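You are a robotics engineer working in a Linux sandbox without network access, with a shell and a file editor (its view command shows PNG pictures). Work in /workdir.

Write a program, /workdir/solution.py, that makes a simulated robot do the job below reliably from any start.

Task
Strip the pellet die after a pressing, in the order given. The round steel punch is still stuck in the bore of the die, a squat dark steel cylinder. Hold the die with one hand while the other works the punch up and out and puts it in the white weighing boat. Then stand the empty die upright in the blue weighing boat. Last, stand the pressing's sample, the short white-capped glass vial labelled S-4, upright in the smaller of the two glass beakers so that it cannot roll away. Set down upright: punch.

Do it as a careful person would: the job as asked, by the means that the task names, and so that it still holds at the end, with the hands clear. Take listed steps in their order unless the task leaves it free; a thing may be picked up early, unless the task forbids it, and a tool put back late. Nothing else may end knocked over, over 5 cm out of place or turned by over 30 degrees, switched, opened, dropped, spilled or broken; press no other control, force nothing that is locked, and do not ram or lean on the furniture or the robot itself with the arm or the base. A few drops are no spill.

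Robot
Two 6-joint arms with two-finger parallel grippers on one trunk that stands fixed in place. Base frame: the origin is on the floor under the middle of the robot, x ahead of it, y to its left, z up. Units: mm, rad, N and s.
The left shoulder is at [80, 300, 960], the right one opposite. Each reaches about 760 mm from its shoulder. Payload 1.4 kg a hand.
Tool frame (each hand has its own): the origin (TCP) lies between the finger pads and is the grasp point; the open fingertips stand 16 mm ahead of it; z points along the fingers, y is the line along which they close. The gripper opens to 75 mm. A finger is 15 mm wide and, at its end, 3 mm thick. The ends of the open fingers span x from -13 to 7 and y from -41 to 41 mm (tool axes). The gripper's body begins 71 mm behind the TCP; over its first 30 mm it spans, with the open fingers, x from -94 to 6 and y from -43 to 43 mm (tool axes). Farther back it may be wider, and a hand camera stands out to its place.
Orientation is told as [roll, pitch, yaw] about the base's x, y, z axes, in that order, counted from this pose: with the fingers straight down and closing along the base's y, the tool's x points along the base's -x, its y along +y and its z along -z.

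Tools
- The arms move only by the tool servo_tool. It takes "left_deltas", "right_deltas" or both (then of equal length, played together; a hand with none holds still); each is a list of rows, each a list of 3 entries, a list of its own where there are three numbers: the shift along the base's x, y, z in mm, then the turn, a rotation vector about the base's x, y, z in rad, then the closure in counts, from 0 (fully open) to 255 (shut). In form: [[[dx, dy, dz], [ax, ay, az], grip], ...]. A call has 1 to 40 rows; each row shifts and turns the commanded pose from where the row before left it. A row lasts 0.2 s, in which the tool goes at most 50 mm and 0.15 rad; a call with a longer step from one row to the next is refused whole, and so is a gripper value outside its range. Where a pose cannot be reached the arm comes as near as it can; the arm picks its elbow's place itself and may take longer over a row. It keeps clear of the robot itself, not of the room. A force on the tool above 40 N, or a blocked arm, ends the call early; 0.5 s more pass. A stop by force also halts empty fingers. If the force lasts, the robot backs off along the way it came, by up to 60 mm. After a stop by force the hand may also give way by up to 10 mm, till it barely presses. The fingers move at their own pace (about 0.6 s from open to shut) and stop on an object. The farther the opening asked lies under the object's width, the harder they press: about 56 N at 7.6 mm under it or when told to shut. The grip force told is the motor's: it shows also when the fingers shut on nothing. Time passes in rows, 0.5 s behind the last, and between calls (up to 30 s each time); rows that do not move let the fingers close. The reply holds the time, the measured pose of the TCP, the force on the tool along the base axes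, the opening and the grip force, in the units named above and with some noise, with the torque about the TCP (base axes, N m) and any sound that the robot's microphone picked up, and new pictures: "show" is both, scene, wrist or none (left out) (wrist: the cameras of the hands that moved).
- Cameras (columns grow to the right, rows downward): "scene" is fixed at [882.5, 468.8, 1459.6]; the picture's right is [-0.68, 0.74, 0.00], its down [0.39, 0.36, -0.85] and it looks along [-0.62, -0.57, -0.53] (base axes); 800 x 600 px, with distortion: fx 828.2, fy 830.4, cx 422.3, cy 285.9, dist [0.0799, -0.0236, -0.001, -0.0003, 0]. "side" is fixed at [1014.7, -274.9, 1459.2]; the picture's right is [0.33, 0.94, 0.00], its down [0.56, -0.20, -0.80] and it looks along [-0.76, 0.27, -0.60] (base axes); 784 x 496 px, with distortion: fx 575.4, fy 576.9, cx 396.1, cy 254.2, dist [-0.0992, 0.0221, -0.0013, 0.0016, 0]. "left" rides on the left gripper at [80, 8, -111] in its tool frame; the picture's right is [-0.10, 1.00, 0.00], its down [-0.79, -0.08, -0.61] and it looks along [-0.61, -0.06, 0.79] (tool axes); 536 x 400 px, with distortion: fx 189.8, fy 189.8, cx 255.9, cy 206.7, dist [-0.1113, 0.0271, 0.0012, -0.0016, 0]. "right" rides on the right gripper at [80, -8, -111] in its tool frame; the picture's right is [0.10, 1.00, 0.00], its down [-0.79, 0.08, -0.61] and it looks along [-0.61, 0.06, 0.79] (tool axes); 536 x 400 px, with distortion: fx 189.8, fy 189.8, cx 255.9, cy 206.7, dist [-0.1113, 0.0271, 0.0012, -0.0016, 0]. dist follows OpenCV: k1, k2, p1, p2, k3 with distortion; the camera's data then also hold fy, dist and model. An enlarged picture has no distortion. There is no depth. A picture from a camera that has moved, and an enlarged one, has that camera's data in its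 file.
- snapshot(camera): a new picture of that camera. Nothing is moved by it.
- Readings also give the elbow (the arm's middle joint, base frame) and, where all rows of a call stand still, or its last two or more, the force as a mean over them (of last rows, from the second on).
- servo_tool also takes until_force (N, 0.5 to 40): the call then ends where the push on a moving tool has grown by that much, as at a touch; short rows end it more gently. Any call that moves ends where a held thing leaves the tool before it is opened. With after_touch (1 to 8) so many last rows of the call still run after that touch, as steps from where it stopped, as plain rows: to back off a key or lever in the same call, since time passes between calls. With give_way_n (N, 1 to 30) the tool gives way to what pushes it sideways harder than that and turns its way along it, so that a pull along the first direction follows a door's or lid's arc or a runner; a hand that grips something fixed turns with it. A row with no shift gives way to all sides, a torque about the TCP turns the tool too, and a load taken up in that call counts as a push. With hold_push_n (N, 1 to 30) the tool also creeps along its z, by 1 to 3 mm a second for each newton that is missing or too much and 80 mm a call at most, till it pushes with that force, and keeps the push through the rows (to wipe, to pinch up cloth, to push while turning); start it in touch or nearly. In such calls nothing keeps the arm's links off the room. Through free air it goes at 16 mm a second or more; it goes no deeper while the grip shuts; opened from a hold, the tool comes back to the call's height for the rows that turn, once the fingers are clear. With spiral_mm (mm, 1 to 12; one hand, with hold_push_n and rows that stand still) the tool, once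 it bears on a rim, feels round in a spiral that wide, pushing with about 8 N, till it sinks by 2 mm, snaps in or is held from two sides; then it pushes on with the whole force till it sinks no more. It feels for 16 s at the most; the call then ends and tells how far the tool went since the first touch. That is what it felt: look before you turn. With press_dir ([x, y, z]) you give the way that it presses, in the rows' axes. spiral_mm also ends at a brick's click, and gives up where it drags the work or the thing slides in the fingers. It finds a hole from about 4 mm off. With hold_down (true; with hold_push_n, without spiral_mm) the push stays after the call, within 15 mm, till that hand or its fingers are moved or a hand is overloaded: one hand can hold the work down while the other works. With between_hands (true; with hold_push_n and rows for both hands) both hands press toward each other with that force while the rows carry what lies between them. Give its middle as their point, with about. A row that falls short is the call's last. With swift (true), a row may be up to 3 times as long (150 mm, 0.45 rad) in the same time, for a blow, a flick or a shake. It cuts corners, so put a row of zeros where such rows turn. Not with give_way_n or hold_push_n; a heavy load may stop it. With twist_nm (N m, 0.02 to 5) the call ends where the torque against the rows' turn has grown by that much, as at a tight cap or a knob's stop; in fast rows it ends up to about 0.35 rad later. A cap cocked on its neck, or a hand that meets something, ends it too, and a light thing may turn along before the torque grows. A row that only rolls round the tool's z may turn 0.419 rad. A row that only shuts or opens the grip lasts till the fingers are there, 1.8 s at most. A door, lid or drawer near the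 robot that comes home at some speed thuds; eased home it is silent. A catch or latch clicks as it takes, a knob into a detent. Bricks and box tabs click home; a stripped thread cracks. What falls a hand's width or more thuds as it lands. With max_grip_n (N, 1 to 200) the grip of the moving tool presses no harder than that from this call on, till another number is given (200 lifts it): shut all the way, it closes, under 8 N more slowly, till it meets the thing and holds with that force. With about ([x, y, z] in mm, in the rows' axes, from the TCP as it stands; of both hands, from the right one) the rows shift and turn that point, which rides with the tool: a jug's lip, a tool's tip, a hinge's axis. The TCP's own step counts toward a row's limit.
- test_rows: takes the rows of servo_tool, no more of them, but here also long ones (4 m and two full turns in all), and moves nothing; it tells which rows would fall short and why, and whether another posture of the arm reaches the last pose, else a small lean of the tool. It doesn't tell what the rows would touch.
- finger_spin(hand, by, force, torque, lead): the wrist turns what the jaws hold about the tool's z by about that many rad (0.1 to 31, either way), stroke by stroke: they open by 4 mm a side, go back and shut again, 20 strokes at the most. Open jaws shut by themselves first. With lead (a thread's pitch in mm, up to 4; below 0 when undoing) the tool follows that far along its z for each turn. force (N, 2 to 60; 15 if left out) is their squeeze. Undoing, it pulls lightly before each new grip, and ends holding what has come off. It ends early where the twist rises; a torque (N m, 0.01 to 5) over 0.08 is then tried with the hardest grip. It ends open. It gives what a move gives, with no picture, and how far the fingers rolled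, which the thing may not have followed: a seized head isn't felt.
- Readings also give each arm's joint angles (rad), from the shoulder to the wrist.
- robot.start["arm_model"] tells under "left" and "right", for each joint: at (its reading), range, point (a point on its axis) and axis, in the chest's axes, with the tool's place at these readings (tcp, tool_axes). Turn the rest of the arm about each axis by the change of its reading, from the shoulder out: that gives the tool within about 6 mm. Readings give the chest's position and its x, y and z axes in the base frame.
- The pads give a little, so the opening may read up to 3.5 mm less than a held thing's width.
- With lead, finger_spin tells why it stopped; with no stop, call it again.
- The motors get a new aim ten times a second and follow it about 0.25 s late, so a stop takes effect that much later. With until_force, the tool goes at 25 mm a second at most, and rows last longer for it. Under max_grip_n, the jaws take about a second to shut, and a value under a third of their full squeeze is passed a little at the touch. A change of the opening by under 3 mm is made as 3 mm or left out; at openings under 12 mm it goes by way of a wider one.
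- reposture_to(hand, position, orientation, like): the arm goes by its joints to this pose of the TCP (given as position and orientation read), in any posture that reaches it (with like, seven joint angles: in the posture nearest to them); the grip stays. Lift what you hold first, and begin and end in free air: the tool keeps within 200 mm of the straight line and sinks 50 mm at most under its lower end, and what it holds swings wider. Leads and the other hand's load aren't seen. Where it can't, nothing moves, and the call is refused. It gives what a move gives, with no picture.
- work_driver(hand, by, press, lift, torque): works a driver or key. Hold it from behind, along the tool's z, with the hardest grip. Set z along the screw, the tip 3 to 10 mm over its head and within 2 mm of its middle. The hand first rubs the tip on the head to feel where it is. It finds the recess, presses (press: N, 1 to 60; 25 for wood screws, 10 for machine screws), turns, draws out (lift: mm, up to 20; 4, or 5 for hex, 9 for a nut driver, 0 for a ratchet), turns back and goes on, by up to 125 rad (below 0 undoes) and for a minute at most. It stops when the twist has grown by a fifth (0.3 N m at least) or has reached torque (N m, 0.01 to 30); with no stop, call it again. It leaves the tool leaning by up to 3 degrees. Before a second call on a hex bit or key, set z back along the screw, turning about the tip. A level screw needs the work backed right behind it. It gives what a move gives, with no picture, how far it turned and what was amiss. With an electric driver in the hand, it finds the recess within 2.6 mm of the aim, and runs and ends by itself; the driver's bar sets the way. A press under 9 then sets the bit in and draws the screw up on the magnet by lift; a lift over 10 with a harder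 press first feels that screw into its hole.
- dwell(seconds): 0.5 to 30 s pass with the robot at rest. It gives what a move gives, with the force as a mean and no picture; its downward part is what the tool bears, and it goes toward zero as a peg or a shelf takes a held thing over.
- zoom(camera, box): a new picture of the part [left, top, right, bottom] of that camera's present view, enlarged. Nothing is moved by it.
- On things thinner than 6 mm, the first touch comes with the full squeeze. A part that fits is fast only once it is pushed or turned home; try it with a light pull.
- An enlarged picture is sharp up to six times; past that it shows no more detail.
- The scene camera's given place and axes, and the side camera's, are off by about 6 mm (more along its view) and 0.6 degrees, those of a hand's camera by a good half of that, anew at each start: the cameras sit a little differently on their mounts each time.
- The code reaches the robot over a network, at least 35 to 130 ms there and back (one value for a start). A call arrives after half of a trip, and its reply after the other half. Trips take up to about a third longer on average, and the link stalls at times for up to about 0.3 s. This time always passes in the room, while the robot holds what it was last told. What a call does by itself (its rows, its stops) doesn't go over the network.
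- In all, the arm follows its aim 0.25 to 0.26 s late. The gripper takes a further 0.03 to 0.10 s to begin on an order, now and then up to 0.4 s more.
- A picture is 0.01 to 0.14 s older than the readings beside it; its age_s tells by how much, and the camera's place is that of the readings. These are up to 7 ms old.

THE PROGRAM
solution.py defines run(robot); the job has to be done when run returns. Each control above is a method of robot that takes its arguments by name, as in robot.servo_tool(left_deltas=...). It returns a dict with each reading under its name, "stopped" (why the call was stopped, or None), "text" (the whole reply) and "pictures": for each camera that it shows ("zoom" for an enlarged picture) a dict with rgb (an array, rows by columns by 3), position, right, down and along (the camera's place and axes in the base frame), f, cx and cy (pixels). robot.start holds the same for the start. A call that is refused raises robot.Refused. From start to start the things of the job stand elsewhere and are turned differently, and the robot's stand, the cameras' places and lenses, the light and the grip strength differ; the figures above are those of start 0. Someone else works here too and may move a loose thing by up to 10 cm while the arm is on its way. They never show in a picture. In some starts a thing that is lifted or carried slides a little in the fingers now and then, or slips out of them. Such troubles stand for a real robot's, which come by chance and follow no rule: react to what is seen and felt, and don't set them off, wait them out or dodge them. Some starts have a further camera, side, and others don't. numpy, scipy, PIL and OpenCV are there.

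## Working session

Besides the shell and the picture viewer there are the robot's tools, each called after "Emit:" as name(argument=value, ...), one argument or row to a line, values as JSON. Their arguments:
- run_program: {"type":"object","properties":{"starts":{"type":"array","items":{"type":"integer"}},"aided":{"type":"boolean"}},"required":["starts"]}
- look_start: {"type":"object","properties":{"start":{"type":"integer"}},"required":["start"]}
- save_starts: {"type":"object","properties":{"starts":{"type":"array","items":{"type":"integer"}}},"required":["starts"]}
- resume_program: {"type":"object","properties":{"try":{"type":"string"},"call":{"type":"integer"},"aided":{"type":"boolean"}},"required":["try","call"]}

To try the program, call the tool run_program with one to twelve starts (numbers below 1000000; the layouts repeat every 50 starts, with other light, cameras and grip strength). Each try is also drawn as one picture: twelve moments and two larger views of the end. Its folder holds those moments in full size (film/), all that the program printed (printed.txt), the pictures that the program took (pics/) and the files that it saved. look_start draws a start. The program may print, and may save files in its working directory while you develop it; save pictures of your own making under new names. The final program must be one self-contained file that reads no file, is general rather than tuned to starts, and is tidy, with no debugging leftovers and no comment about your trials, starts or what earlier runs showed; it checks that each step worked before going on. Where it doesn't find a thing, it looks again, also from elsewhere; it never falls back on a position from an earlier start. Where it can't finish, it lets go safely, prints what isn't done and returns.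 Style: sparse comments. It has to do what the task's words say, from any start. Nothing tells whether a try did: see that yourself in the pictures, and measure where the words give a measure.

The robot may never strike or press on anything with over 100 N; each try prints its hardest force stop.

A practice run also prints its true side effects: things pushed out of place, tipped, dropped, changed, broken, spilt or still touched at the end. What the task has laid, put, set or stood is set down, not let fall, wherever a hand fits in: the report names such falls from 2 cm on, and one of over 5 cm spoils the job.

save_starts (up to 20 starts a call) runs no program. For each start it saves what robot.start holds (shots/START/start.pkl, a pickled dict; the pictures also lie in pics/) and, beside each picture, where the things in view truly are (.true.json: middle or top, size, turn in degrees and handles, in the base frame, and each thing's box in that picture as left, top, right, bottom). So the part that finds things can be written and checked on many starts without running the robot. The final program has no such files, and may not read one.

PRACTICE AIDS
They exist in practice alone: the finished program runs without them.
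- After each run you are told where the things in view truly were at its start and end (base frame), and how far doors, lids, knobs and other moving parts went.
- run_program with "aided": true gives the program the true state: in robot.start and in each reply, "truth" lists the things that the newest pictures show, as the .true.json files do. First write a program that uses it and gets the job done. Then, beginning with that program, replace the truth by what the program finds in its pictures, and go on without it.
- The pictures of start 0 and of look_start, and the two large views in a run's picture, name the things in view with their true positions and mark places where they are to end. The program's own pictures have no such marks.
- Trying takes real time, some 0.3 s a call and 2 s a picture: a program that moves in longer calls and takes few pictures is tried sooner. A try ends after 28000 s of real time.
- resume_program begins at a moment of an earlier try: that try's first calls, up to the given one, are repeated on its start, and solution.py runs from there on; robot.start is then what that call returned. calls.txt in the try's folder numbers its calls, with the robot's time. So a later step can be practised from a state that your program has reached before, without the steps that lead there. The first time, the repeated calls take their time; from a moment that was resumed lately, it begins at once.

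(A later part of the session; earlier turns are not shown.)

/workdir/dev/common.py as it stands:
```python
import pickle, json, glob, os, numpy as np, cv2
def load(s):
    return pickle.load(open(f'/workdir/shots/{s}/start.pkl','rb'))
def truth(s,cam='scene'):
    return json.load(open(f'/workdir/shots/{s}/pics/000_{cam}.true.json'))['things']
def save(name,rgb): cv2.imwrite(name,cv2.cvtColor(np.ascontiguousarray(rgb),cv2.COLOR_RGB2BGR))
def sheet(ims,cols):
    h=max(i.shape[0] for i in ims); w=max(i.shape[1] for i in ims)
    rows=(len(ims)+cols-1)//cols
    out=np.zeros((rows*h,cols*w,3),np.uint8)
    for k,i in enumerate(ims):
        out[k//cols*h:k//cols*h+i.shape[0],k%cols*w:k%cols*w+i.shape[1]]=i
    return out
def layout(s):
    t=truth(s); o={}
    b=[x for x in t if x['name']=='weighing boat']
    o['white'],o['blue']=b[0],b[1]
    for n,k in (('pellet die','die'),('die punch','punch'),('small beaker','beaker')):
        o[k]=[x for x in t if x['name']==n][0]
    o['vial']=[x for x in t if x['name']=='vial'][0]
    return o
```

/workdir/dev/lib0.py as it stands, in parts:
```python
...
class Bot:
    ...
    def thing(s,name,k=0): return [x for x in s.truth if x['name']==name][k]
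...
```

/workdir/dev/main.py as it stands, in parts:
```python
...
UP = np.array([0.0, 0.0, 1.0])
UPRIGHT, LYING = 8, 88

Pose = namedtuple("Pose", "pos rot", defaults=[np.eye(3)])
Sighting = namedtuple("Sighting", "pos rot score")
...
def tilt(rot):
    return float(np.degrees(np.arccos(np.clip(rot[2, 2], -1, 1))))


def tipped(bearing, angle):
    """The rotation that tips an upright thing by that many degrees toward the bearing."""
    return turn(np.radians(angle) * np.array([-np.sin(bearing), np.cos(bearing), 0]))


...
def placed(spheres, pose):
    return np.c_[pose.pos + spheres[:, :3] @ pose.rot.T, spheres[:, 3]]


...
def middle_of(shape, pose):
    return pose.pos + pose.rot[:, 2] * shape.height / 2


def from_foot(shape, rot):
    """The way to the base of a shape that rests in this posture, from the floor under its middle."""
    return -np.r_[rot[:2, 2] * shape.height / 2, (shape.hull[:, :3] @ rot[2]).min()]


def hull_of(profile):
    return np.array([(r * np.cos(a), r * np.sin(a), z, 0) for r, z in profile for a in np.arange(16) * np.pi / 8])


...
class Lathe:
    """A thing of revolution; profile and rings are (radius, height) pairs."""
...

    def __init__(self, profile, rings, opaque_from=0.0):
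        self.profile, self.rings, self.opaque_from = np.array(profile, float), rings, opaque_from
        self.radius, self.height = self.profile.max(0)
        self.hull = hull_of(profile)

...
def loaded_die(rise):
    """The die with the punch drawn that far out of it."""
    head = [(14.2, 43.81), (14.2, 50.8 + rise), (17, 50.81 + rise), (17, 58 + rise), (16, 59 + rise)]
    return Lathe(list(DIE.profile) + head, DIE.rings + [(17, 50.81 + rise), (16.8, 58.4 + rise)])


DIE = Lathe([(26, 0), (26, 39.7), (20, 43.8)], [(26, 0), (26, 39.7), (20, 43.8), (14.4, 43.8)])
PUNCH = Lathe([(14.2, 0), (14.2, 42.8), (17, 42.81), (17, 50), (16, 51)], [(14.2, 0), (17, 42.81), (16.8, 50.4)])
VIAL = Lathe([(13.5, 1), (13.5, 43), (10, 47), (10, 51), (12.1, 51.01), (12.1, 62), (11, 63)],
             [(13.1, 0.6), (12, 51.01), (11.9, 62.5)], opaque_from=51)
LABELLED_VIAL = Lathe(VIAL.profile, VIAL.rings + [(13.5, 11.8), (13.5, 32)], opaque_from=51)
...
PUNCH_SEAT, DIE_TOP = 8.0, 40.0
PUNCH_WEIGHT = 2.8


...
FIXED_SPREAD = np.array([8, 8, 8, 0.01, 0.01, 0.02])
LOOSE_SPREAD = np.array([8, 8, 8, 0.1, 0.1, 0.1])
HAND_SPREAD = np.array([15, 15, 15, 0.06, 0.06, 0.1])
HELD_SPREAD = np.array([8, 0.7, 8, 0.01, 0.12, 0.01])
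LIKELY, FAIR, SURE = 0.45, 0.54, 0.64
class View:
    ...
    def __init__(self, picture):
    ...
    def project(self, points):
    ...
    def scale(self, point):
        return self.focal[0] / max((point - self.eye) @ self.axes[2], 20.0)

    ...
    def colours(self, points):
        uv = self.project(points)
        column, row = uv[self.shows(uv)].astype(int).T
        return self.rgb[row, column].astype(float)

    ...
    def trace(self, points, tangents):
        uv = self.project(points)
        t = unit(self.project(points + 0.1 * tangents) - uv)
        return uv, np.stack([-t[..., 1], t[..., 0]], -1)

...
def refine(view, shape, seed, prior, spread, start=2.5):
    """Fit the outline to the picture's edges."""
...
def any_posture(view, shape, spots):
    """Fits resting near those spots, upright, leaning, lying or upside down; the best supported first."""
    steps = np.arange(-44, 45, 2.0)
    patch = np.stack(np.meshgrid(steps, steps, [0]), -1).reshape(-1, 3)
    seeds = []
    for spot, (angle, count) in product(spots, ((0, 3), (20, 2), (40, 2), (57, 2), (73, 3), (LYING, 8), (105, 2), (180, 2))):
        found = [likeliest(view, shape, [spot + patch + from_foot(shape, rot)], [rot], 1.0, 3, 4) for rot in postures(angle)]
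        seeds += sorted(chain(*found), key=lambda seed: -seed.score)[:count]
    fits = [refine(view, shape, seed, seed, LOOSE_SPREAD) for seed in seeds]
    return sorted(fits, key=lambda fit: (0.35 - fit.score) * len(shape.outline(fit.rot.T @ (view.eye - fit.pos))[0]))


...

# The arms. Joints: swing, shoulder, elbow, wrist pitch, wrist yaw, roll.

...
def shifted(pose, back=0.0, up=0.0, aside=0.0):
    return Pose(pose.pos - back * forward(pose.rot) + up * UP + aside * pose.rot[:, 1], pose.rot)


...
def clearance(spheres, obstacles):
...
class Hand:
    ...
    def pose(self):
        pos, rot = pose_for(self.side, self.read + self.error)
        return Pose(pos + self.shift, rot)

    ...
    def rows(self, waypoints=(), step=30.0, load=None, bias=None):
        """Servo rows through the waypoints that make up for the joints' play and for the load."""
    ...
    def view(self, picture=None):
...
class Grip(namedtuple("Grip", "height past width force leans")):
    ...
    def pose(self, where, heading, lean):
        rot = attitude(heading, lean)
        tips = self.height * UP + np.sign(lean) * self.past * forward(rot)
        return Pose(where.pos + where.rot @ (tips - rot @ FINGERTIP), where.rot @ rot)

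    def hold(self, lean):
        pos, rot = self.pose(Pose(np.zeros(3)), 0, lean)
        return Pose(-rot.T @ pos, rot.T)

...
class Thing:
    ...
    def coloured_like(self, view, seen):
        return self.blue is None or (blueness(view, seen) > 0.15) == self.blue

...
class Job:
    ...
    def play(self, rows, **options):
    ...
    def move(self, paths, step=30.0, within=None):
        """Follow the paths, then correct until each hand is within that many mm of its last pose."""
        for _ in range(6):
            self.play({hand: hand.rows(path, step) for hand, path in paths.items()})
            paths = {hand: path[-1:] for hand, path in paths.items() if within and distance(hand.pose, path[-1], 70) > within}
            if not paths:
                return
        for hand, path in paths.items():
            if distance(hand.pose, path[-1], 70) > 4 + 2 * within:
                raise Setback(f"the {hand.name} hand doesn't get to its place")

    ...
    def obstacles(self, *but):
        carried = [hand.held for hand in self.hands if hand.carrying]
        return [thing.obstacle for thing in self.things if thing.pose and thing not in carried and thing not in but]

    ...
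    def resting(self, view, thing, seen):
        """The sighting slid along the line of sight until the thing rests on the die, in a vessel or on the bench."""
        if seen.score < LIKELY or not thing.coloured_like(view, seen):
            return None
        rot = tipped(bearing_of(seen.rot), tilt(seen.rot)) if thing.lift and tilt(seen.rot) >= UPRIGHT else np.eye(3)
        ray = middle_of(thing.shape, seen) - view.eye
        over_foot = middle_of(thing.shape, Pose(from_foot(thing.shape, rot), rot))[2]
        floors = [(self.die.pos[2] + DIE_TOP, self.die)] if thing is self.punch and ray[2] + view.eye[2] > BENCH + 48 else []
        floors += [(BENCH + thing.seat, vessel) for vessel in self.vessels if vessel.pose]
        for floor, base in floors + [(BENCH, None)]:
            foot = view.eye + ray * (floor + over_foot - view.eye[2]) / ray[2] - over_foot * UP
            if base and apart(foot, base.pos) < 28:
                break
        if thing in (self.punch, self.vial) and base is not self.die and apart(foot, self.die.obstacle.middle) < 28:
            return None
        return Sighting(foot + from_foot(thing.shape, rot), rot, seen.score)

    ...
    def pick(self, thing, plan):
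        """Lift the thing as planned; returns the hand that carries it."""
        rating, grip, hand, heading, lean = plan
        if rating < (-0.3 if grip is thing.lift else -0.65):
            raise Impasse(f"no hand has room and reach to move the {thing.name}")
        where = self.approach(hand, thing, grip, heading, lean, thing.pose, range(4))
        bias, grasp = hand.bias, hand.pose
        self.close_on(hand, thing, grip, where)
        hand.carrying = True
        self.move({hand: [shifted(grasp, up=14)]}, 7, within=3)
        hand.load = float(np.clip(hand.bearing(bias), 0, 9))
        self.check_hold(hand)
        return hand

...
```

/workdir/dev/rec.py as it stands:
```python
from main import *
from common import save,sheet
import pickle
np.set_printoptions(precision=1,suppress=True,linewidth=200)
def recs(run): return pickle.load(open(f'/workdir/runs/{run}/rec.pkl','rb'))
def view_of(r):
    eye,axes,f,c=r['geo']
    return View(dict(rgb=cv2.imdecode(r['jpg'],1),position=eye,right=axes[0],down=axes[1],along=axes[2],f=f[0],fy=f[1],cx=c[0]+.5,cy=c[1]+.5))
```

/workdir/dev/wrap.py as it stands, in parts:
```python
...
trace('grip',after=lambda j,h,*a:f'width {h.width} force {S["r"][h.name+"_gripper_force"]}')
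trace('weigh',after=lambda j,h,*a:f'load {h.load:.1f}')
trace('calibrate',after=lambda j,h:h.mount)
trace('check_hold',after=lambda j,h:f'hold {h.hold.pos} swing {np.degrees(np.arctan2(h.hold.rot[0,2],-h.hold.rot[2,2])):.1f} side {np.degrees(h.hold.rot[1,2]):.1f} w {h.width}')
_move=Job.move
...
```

```bash
cd /workdir/dev; cp main.py main_v5.py; python - <<'EOF'
s=open('main.py').read()
def rep(a,b,n=1):
    global s
    assert s.count(a)==n,(a,s.count(a))
    s=s.replace(a,b)
rep('UPRIGHT, LYING = 8, 88','UPRIGHT, LYING = 8, 90')
rep('''def tipped(bearing, angle):''','''def steady(rot):
    """Whether a thing in this posture rests without leaning on anything."""
    return abs((tilt(rot) + 45) % 90 - 45) < UPRIGHT


def tipped(bearing, angle):''')
rep('''LOOSE_SPREAD = np.array([8, 8, 8, 0.1, 0.1, 0.1])
''','''STEADY_SPREAD = np.array([8, 8, 8, 0.025, 0.025, 0.15])
LOOSE_SPREAD = np.array([8, 8, 8, 0.1, 0.1, 0.1])
''')
rep('''    fits = [refine(view, shape, seed, seed, LOOSE_SPREAD) for seed in seeds]
''','''    fits = [refine(view, shape, seed, seed, LOOSE_SPREAD) for seed in seeds]
    fits += [refine(view, shape, seed, seed, STEADY_SPREAD) for seed in seeds if steady(seed.rot)]
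''')
rep('''            return None
        return Sighting(foot + from_foot(thing.shape, rot), rot, seen.score)
''','''            return None
        rests = Sighting(foot + from_foot(thing.shape, rot), rot, seen.score)
        return rests if steady(rot) or clearance(placed(thing.shape.hull, rests), self.obstacles(thing)) < 8 else None
''')
rep('''        """Follow the paths, then correct until each hand is within that many mm of its last pose."""
''','''        """Follow the paths, then correct until each hand is within that many mm of its last pose."""
        for hand in paths:
            if np.abs(hand.bias).max() > 0.12:  # the robot has cut its aim short at a joint's limit
                hand.aim = hand.aim - hand.bias
''')
rep('''        self.move({hand: [shifted(grasp, up=14)]}, 7, within=3)
''','''        self.play({hand: hand.rows([shifted(grasp, up=14)], 7, load=thing.shape.weight)})
        self.move({hand: [shifted(grasp, up=14)]}, 7, within=4)
''')
rep('''    def __init__(self, profile, rings, opaque_from=0.0):
        self.profile, self.rings, self.opaque_from = np.array(profile, float), rings, opaque_from
''','''    def __init__(self, profile, rings, opaque_from=0.0, weight=0.0):
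        self.profile, self.rings, self.opaque_from, self.weight = np.array(profile, float), rings, opaque_from, weight
''')
rep('''    return Lathe(list(DIE.profile) + head, DIE.rings + [(17, 50.81 + rise), (16.8, 58.4 + rise)])''',
'''    rings = [(17, 50.81 + rise), (16.8, 58.4 + rise)]
    return Lathe(list(DIE.profile) + head, DIE.rings + rings, weight=DIE.weight + PUNCH.weight)''')
rep('''[(26, 0), (26, 39.7), (20, 43.8), (14.4, 43.8)])''','''[(26, 0), (26, 39.7), (20, 43.8), (14.4, 43.8)], weight=4.8)''')
rep('''PUNCH = Lathe([(14.2, 0), (14.2, 42.8), (17, 42.81), (17, 50), (16, 51)], [(14.2, 0), (17, 42.81), (16.8, 50.4)])''',
'''PUNCH = Lathe([(14.2, 0), (14.2, 42.8), (17, 42.81), (17, 50), (16, 51)],
              [(14.2, 0), (17, 42.81), (16.8, 50.4)], weight=2.8)''')
rep('PUNCH_WEIGHT = 2.8\n','')
s=s.replace('PUNCH_WEIGHT','PUNCH.weight')
open('main.py','w').write(s)
w=open('wrap.py').read()
w=w.replace("trace('weigh',after=lambda j,h,*a:f'load {h.load:.1f}')\n","")
w=w.replace("""side {np.degrees(h.hold.rot[1,2]):.1f} w {h.width}')""","""side {np.degrees(h.hold.rot[1,2]):.1f} w {h.width} load {h.load:.1f}')""")
open('wrap.py','w').write(w)
EOF
cat > t20.py <<'EOF'
from rec import *
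import sys,time
R=recs('019_start206')
from common import load
job=Job(type('R',(),dict(start=load(6)))())
job.die.pose=Pose(np.array([607,-56,867.])); job.beaker.pose=Pose(np.array([530,-330,860.]))
n=0; ims=[]
for r in R[150:200]:
    if r['name']!='VIAL': continue
    v=view_of(r); spot=np.array([436,-250,860.])
    out=[]
    for sh in (VIAL,LABELLED_VIAL):
        fits=any_posture(v,sh,[spot])
        f=next((f for f in fits if steady(f.rot)),None)
        out.append('%s %s %.2f'%(middle_of(sh,f),f.rot[:,2].round(2).tolist(),f.score))
    print(r['cam'],*out,sep=' | ')
    n+=1
    if n>9: break
EOF
python t20.py
```

```text
right | [ 451.4 -236.5  875.1] [-0.07, -1.0, 0.0] 0.50 | [ 444.1 -236.5  880.3] [-0.02, -1.0, -0.02] 0.45
scene | [ 442.  -240.7  872.5] [0.07, -1.0, -0.03] 0.47 | [ 442.2 -241.6  870.7] [0.07, -1.0, -0.01] 0.43
right | [ 444.9 -237.1  883.4] [0.02, -1.0, 0.0] 0.48 | [ 444.9 -237.8  883.5] [0.01, -1.0, 0.03] 0.44
scene | [ 441.1 -242.8  869.9] [0.06, -1.0, -0.05] 0.48 | [ 448.2 -230.   889.3] [0.03, -0.99, -0.12] 0.53
side | [ 443.  -251.9  878.8] [0.08, -1.0, -0.0] 0.47 | [ 458.6 -246.9  871.8] [1.0, -0.03, -0.03] 0.18
right | [ 447.1 -234.8  883.1] [0.04, -1.0, -0.07] 0.49 | [ 446.6 -235.4  879.6] [0.04, -1.0, -0.06] 0.41
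scene | [ 441.1 -242.7  870. ] [0.06, -1.0, -0.05] 0.50 | [ 441.8 -241.1  871.9] [0.07, -1.0, -0.03] 0.43
side | [ 443.  -251.9  878.9] [0.08, -1.0, -0.0] 0.48 | [ 458.8 -246.5  872.4] [1.0, -0.01, -0.02] 0.18
right | [ 450.7 -225.4  869. ] [-0.02, 1.0, -0.01] 0.45 | [ 445.8 -238.5  879.9] [-0.07, 1.0, 0.0] 0.37
scene | [ 442.1 -240.4  872.8] [0.07, -1.0, -0.03] 0.48 | [ 442.  -241.8  870.4] [0.07, -1.0, -0.01] 0.44
```

```bash
cd /workdir/dev; cat > t21.py <<'EOF'
from rec import *
import glob,os
def patch(z0,z1,r):
    a=np.arange(12)*np.pi/6
    return np.array([(rr*np.cos(t),rr*np.sin(t),z) for z in np.linspace(z0,z1,3) for t in a for rr in (r/2,r)])
CAP=patch(54,61,8); GLASS=np.r_[patch(3,9,8)]; RING=patch(10,50,32)
def grey(v,pts,s):
    c=v.colours(s.pos+pts@s.rot.T); return np.median(c.mean(1)) if len(c) else np.nan
rows=[]
for d in sorted(glob.glob('/workdir/runs/*/rec.pkl')):
    run=d.split('/')[-2]
    seen=set()
    for r in recs(run):
        if r['name']!='VIAL' or r['kind']!='look' or r['s'][2]<0.4 or not r.get('truth'): continue
        s=Sighting(*r['s']); v=view_of(r)
        t=[t for t in r['truth'] if t['name']=='vial']
        m=middle_of(VIAL,s)
        ok=any(np.linalg.norm(v.project(np.array(x['centre'],float))-v.project(m))/v.scale(m)<22 and abs(x.get('tilt',0)-tilt(s.rot))<20 for x in t)
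        key=(r['cam'],ok,tuple((s.pos/20).round()))
        if key in seen: continue
        seen.add(key)
        rows.append((ok,r['cam'],grey(v,CAP,s),grey(v,GLASS,s),grey(v,RING,s),s.score,tilt(s.rot),run))
for ok in (True,False):
    q=sorted([r for r in rows if r[0]==ok],key=lambda r:r[2]/r[4])
    print(ok,len(q))
    for r in (q[:14] if ok else q[::-1][:22]): print('  %s cap %.0f glass %.0f ring %.0f  ratio %.2f %.2f score %.2f tilt %.0f %s'%(r[1],r[2],r[3],r[4],r[2]/r[3],r[2]/r[4],*r[5:]))
EOF
python t21.py
```

```text
True 121
  right cap 63 glass 60 ring 68  ratio 1.06 0.93 score 0.67 tilt 87 019_start206
  right cap 92 glass 97 ring 84  ratio 0.95 1.10 score 0.59 tilt 179 018_start206
  right cap 91 glass 85 ring 78  ratio 1.07 1.16 score 0.66 tilt 92 019_start206
  right cap 87 glass 78 ring 58  ratio 1.12 1.49 score 0.73 tilt 93 019_start210
  side cap 253 glass 165 ring 163  ratio 1.53 1.55 score 0.45 tilt 94 019_start206
  side cap 255 glass 110 ring 162  ratio 2.31 1.57 score 0.66 tilt 0 018_start206
  side cap 255 glass 110 ring 162  ratio 2.31 1.57 score 0.66 tilt 0 019_start206
  right cap 141 glass 145 ring 87  ratio 0.97 1.62 score 0.71 tilt 0 011_start17
  scene cap 187 glass 150 ring 112  ratio 1.25 1.66 score 0.48 tilt 91 019_start206
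  right cap 156 glass 105 ring 91  ratio 1.50 1.72 score 0.65 tilt 1 011_start17
  right cap 161 glass 125 ring 92  ratio 1.29 1.75 score 0.71 tilt 1 017_start107
  right cap 139 glass 70 ring 78  ratio 1.99 1.77 score 0.78 tilt 1 019_start210
  right cap 142 glass 109 ring 79  ratio 1.30 1.80 score 0.70 tilt 0 011_start38
  scene cap 246 glass 88 ring 136  ratio 2.80 1.80 score 0.71 tilt 1 017_start1
False 14
  scene cap 229 glass 84 ring 86  ratio 2.73 2.65 score 0.57 tilt 0 010_start1
  scene cap 252 glass 104 ring 97  ratio 2.43 2.60 score 0.52 tilt 1 019_start210
  left cap 214 glass 96 ring 93  ratio 2.23 2.29 score 0.51 tilt 2 019_start211
  left cap 200 glass 89 ring 88  ratio 2.26 2.29 score 0.53 tilt 1 015_start106
  left cap 196 glass 92 ring 88  ratio 2.13 2.24 score 0.50 tilt 1 019_start210
  left cap 118 glass 145 ring 65  ratio 0.82 1.81 score 0.40 tilt 1 011_start2
  side cap 149 glass 150 ring 97  ratio 1.00 1.53 score 0.52 tilt 75 018_start209
  scene cap 105 glass 101 ring 96  ratio 1.04 1.09 score 0.48 tilt 44 019_start206
  left cap 92 glass 76 ring 85  ratio 1.21 1.08 score 0.45 tilt 3 019_start210
  left cap 95 glass 81 ring 90  ratio 1.16 1.06 score 0.43 tilt 2 018_start209
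  side cap 128 glass 104 ring 122  ratio 1.22 1.04 score 0.43 tilt 0 011_start2
  left cap 91 glass 79 ring 87  ratio 1.15 1.04 score 0.45 tilt 4 013_start4
  scene cap 102 glass 107 ring 110  ratio 0.96 0.93 score 0.44 tilt 39 019_start206
  scene cap 101 glass 103 ring 117  ratio 0.98 0.86 score 0.43 tilt 2 013_start4
```

```bash
cd /workdir/dev; python - <<'EOF'
from common import *
from collections import Counter
C=Counter()
for s in range(40):
    for t in truth(s): C[t['name'],tuple(t['size'])]+=1
for k,v in sorted(C.items()): print(k,v)
print([ (t['name'],t['centre']) for t in truth(10)])
EOF
grep -E 'VIAL' ../runs/019_start210/log.txt | head -24 | cut -c1-150
```

```text
 32.3 #42   look[26] scene VIAL 0.54 [ 420.1 -251.7  858.4] d [ 1.1  1.3 -0.6] tilt 0.6 | true [ 410. -250.  890.] tilt 0
 32.3 #43   look[27] scene VIAL 0.31 [330.7 364.3 859.4] d [1.7 3.3 0.4] tilt 1.8 | true [ 410. -250.  890.] tilt 0
 32.3 #44   look[28] scene VIAL 0.52 [683.2 393.6 859. ] d [-1.8  0.6  0. ] tilt 0.9 | true [ 410. -250.  890.] tilt 0
 32.3 #45   look[29] scene VIAL 0.23 [387.5 235.6 858.3] d [ 0.5 -1.4 -0.7] tilt 1.4 | true [ 410. -250.  890.] tilt 0
 32.3 #46   look[30] scene VIAL 0.25 [264.2 288.1 858. ] d [-10.8   7.1  -1. ] tilt 4.4 | true [ 410. -250.  890.] tilt 0
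 32.3 #47   look[31] scene VIAL 0.30 [306.9  87.2 856.4] d [-8.1  2.2 -2.6] tilt 4.0 | true [ 410. -250.  890.] tilt 0
 32.3 #48   look[32] scene VIAL 0.32 [273.8 331.8 857.3] d [ 2.8  6.8 -1.7] tilt 5.1 | true [ 410. -250.  890.] tilt 0
 32.3 #50   look[33] side VIAL 0.60 [ 409.8 -244.3  862.5] d [0.8 0.7 3.5] tilt 0.7 | true [ 410. -250.  890.] tilt 0
 32.3 #51   look[34] side VIAL 0.27 [ 719.8 -396.7  864.1] d [-1.2 -5.7  5.1] tilt 3.1 | true [ 410. -250.  890.] tilt 0
 32.3 #52   look[35] side VIAL 0.27 [323.6  59.9 856.4] d [ 4.6 -3.1 -2.6] tilt 0.6 | true [ 410. -250.  890.] tilt 0
 32.3 #53   look[36] side VIAL 0.28 [285.4  49.1 856.1] d [ 2.4  0.1 -2.9] tilt 2.5 | true [ 410. -250.  890.] tilt 0
 32.3 #54   look[37] side VIAL 0.21 [318.2  32.8 860.1] d [-0.8 -0.2  1.1] tilt 1.8 | true [ 410. -250.  890.] tilt 0
 32.3 #55   look[38] side VIAL 0.19 [282.9 179.  858.7] d [-0.1  0.  -0.3] tilt 1.8 | true [ 410. -250.  890.] tilt 0
 32.3 #56   look[39] side VIAL 0.24 [305.4 156.3 865.9] d [-9.6 -0.7  6.9] tilt 2.0 | true [ 410. -250.  890.] tilt 0
 41.6 #59   look[40] left VIAL 0.36 [312.4 165.1 858. ] d [-2.6 10.1 -1. ] tilt 1.3 | true [ 410. -250.  890.] tilt 0
 41.6 #60   look[41] left VIAL 0.17 [315.4 129.  864.7] d [-1.6 18.   5.7] tilt 1.1 | true [ 410. -250.  890.] tilt 0
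 41.6 #61   look[42] left VIAL 0.31 [698.6 439.2 857.5] d [-12.4  -3.8  -1.5] tilt 1.8 | true [ 410. -250.  890.] tilt 0
 41.6 #62   look[43] left VIAL 0.30 [315.3 173.  856.8] d [-1.7 -8.  -2.2] tilt 0.9 | true [ 410. -250.  890.] tilt 0
 41.6 #63   look[44] left VIAL 0.45 [635.  396.7 864.3] d [-10.   -8.3   5.3] tilt 2.9 | true [ 410. -250.  890.] tilt 0
 41.6 #64   look[45] left VIAL 0.25 [281.5 146.3 858.5] d [-1.5  5.3 -0.5] tilt 0.8 | true [ 410. -250.  890.] tilt 0
 41.6 #65   look[46] left VIAL 0.50 [ 426.3 -265.4  870.9] d [-6.7 27.6 11.9] tilt 0.8 | true [ 410. -250.  890.] tilt 0
 49.6 #69   look[47] right VIAL 0.74 [ 406.2 -254.5  864.9] d [-4.8  0.5  5.9] tilt 1.6 | true [ 410. -250.  890.] tilt 0
123.6 #124   look[62] scene VIAL 0.56 [ 419.5 -247.9  856.9] d [ 9.9  7.1 -2.1] tilt 0.6 | true [ 410. -250.  890.] tilt 0
170.7 #160   look[75] scene VIAL 0.69 [ 418.1 -235.8  868.1] d [-0.8  9.8  9.1] tilt 1.6 | true [ 410. -250.  890.] tilt 0Traceback (most recent call last):
  File "<stdin>", line 5, in <module>
KeyError: 'size'
```

```bash
cd /workdir/dev; python - <<'EOF'
from common import *
from collections import Counter
C=Counter()
print(truth(10)[0])
for s in range(40):
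    for t in truth(s): C[t['name']]+=1
for k,v in sorted(C.items()): print(k,v)
print([ (t['name'],t.get('centre')) for t in truth(10)])
EOF
```

```text
{'name': 'pellet die', 'centre': [450.0, -50.0, 880.0], 'size': [52.0, 52.0, 40.0], 'yaw': -90.0, 'tilt': 0, 'foot_top_z': [860.0, 900.0], 'box': [406, 391, 454, 447]}
balance tare button 37
die punch 40
magnetic stir bar 2
mixer cup 4
pellet die 40
pellet press guard door 1
pellet press power button 24
pellet press release button 19
pellet press start button 5
small beaker 40
stirring rod 40
tall vial 68
teaspoon 40
top bench unit drawer 14
vial 53
vial cap 108
vortex mixer 12
weighing boat 80
[('pellet die', [450.0, -50.0, 880.0]), ('die punch', [450.0, -50.0, 893.0]), ('weighing boat', [555.0, 20.0, 870.0]), ('weighing boat', [540.0, -150.0, 870.0]), ('vial', [410.0, -250.0, 890.0]), ('small beaker', [520.0, -295.0, 898.0]), ('vial cap', [410.0, -250.0, 917.0]), ('tall vial', [650.0, 400.0, 908.0]), ('teaspoon', [640.0, 180.0, 867.0]), ('vial cap', [650.0, 400.0, 953.0]), ('stirring rod', [630.0, -400.0, 863.0]), ('tall vial', [650.0, 577.0, 911.0]), ('vial cap', [650.0, 577.0, 956.0]), ('balance tare button', [752.0, 150.0, 917.0]), ('vial', [650.0, 608.0, 893.0]), ('vial cap', [650.0, 608.0, 920.0])]
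```

View /workdir/runs/019_start210/looks1.jpg

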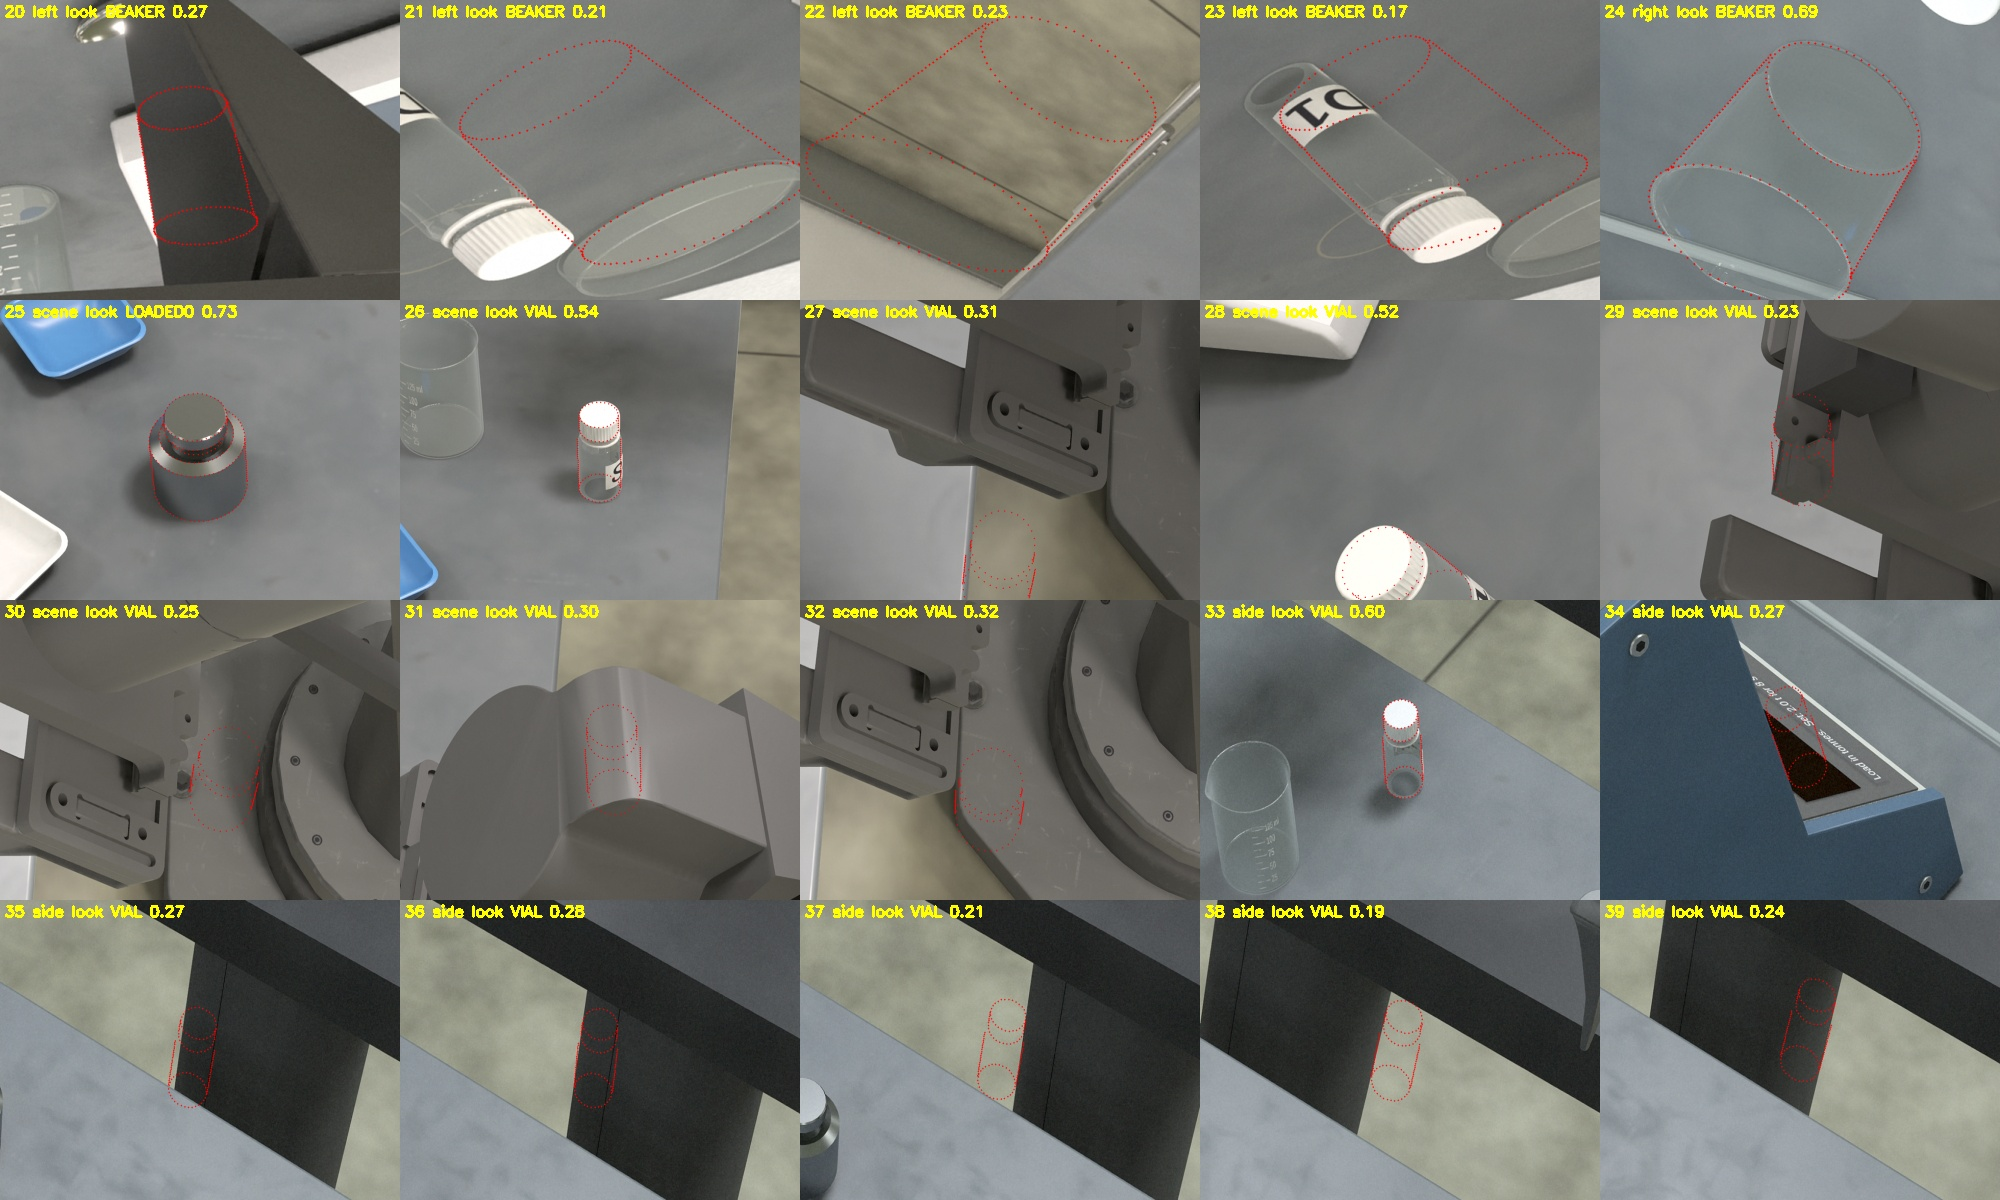

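```bash
cd /workdir/dev; python - <<'EOF'
from common import *
import os
o=set(); tall=set(); tv=[]
for s in range(40):
    for cam in ('scene','side','left','right'):
        if not os.path.exists(f'/workdir/shots/{s}/pics/000_{cam}.true.json'): continue
        T=truth(s,cam); d=layout(s)['vial']['centre']
        for t in T:
            if t['name']=='vial' and t['centre']!=d: o.add((s,)+tuple(t['centre'])+tuple(t['size']))
            if t['name']=='tall vial': tall.add(tuple(t['centre'][:2]))
    tv.append(tuple(d[:2]))
print(sorted(o)); print(sorted(tall)); print(sorted(set(tv)))
EOF
```

```text
[(0, 650.0, 608.0, 893.0, 27.0, 27.0, 60.0), (3, 600.0, 608.0, 893.0, 27.0, 27.0, 60.0), (9, 650.0, 658.0, 893.0, 27.0, 27.0, 60.0), (10, 650.0, 608.0, 893.0, 27.0, 27.0, 60.0), (12, 700.0, 608.0, 893.0, 27.0, 27.0, 60.0), (13, 650.0, 608.0, 893.0, 27.0, 27.0, 60.0), (14, 650.0, 608.0, 893.0, 27.0, 27.0, 60.0), (18, 700.0, 608.0, 893.0, 27.0, 27.0, 60.0), (25, 650.0, 608.0, 893.0, 27.0, 27.0, 60.0), (27, 600.0, 608.0, 893.0, 27.0, 27.0, 60.0), (30, 700.0, 608.0, 893.0, 27.0, 27.0, 60.0), (36, 650.0, 608.0, 893.0, 27.0, 27.0, 60.0), (37, 650.0, 608.0, 893.0, 27.0, 27.0, 60.0)]
[(600.0, 400.0), (600.0, 500.0), (600.0, 577.0), (650.0, 400.0), (650.0, 450.0), (650.0, 500.0), (650.0, 577.0), (650.0, 627.0), (700.0, 400.0), (700.0, 450.0), (700.0, 500.0), (700.0, 577.0), (700.0, 627.0)]
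[(360.0, -250.0), (360.0, -150.0), (410.0, -250.0), (410.0, -200.0), (410.0, -150.0), (460.0, -250.0), (460.0, -200.0), (460.0, -150.0)]
```

```bash
cd /workdir/dev; python - <<'EOF'
s=open('main.py').read()
def rep(a,b,n=1):
    global s
    assert s.count(a)==n,(a,s.count(a))
    s=s.replace(a,b)
rep('''# The arms. Joints''','''def white_capped(view, vial):
    cap = view.colours(placed(hull_of([(4, 54), (8, 57), (4, 60)]), vial)[:, :3])
    return len(cap) > 0 and np.median(cap) > 1.2 * np.median(view.rgb)


# The arms. Joints''')
rep('''        if seen.score < LIKELY or not thing.coloured_like(view, seen):
            return None
        rot =''','''        score = seen.score + 0.07 * (thing is self.vial and tilt(seen.rot) > 45)  # lying glass has faint edges
        if score < LIKELY or not thing.coloured_like(view, seen) or thing is self.vial and not white_capped(view, seen):
            return None
        rot =''')
rep('''        rests = Sighting(foot + from_foot(thing.shape, rot), rot, seen.score)''','''        rests = Sighting(foot + from_foot(thing.shape, rot), rot, score)''')
open('main.py','w').write(s)
EOF
cat > t22.py <<'EOF'
from rec import *
import glob
rows=[]
for d in sorted(glob.glob('/workdir/runs/*/rec.pkl')):
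    run=d.split('/')[-2]; seen=set()
    for r in recs(run):
        if r['name']!='VIAL' or r['kind']!='look' or r['s'][2]<0.4 or not r.get('truth'): continue
        s=Sighting(*r['s']); v=view_of(r); m=middle_of(VIAL,s)
        ok=any(np.linalg.norm(v.project(np.array(x['centre'],float))-v.project(m))/v.scale(m)<22 and abs(x.get('tilt',0)-tilt(s.rot))<20 for x in r['truth'] if x['name']=='vial')
        key=(r['cam'],ok,tuple((s.pos/20).round()))
        if key in seen or not ok: continue
        seen.add(key)
        cap=v.colours(placed(hull_of([(4, 54), (8, 57), (4, 60)]), s)[:, :3])
        rows.append((np.median(cap)/np.median(v.rgb),r['cam'],np.median(v.rgb),tilt(s.rot),run,r['reach']))
for r in sorted(rows)[:12]: print('%.2f %s bench %.0f tilt %.0f %s %s'%r)
EOF
python t22.py; cat > plan.py <<'EOF'
PLAN={
 206:[('vial','look',45)],
}
EOF
```

```text
1.00 right bench 62 tilt 87 019_start206 6
1.22 right bench 76 tilt 179 018_start206 33
1.24 right bench 76 tilt 92 019_start206 33
1.24 right bench 71 tilt 93 019_start210 33
1.59 right bench 90 tilt 0 011_start17 9
1.62 side bench 157 tilt 94 019_start206 20
1.66 right bench 96 tilt 1 017_start107 12
1.69 right bench 81 tilt 1 014_start38 33
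1.69 side bench 151 tilt 0 018_start206 12
1.69 side bench 151 tilt 0 019_start206 12
1.70 right bench 107 tilt 1 014_start5 33
1.70 right bench 86 tilt 1 018_start207 12
```

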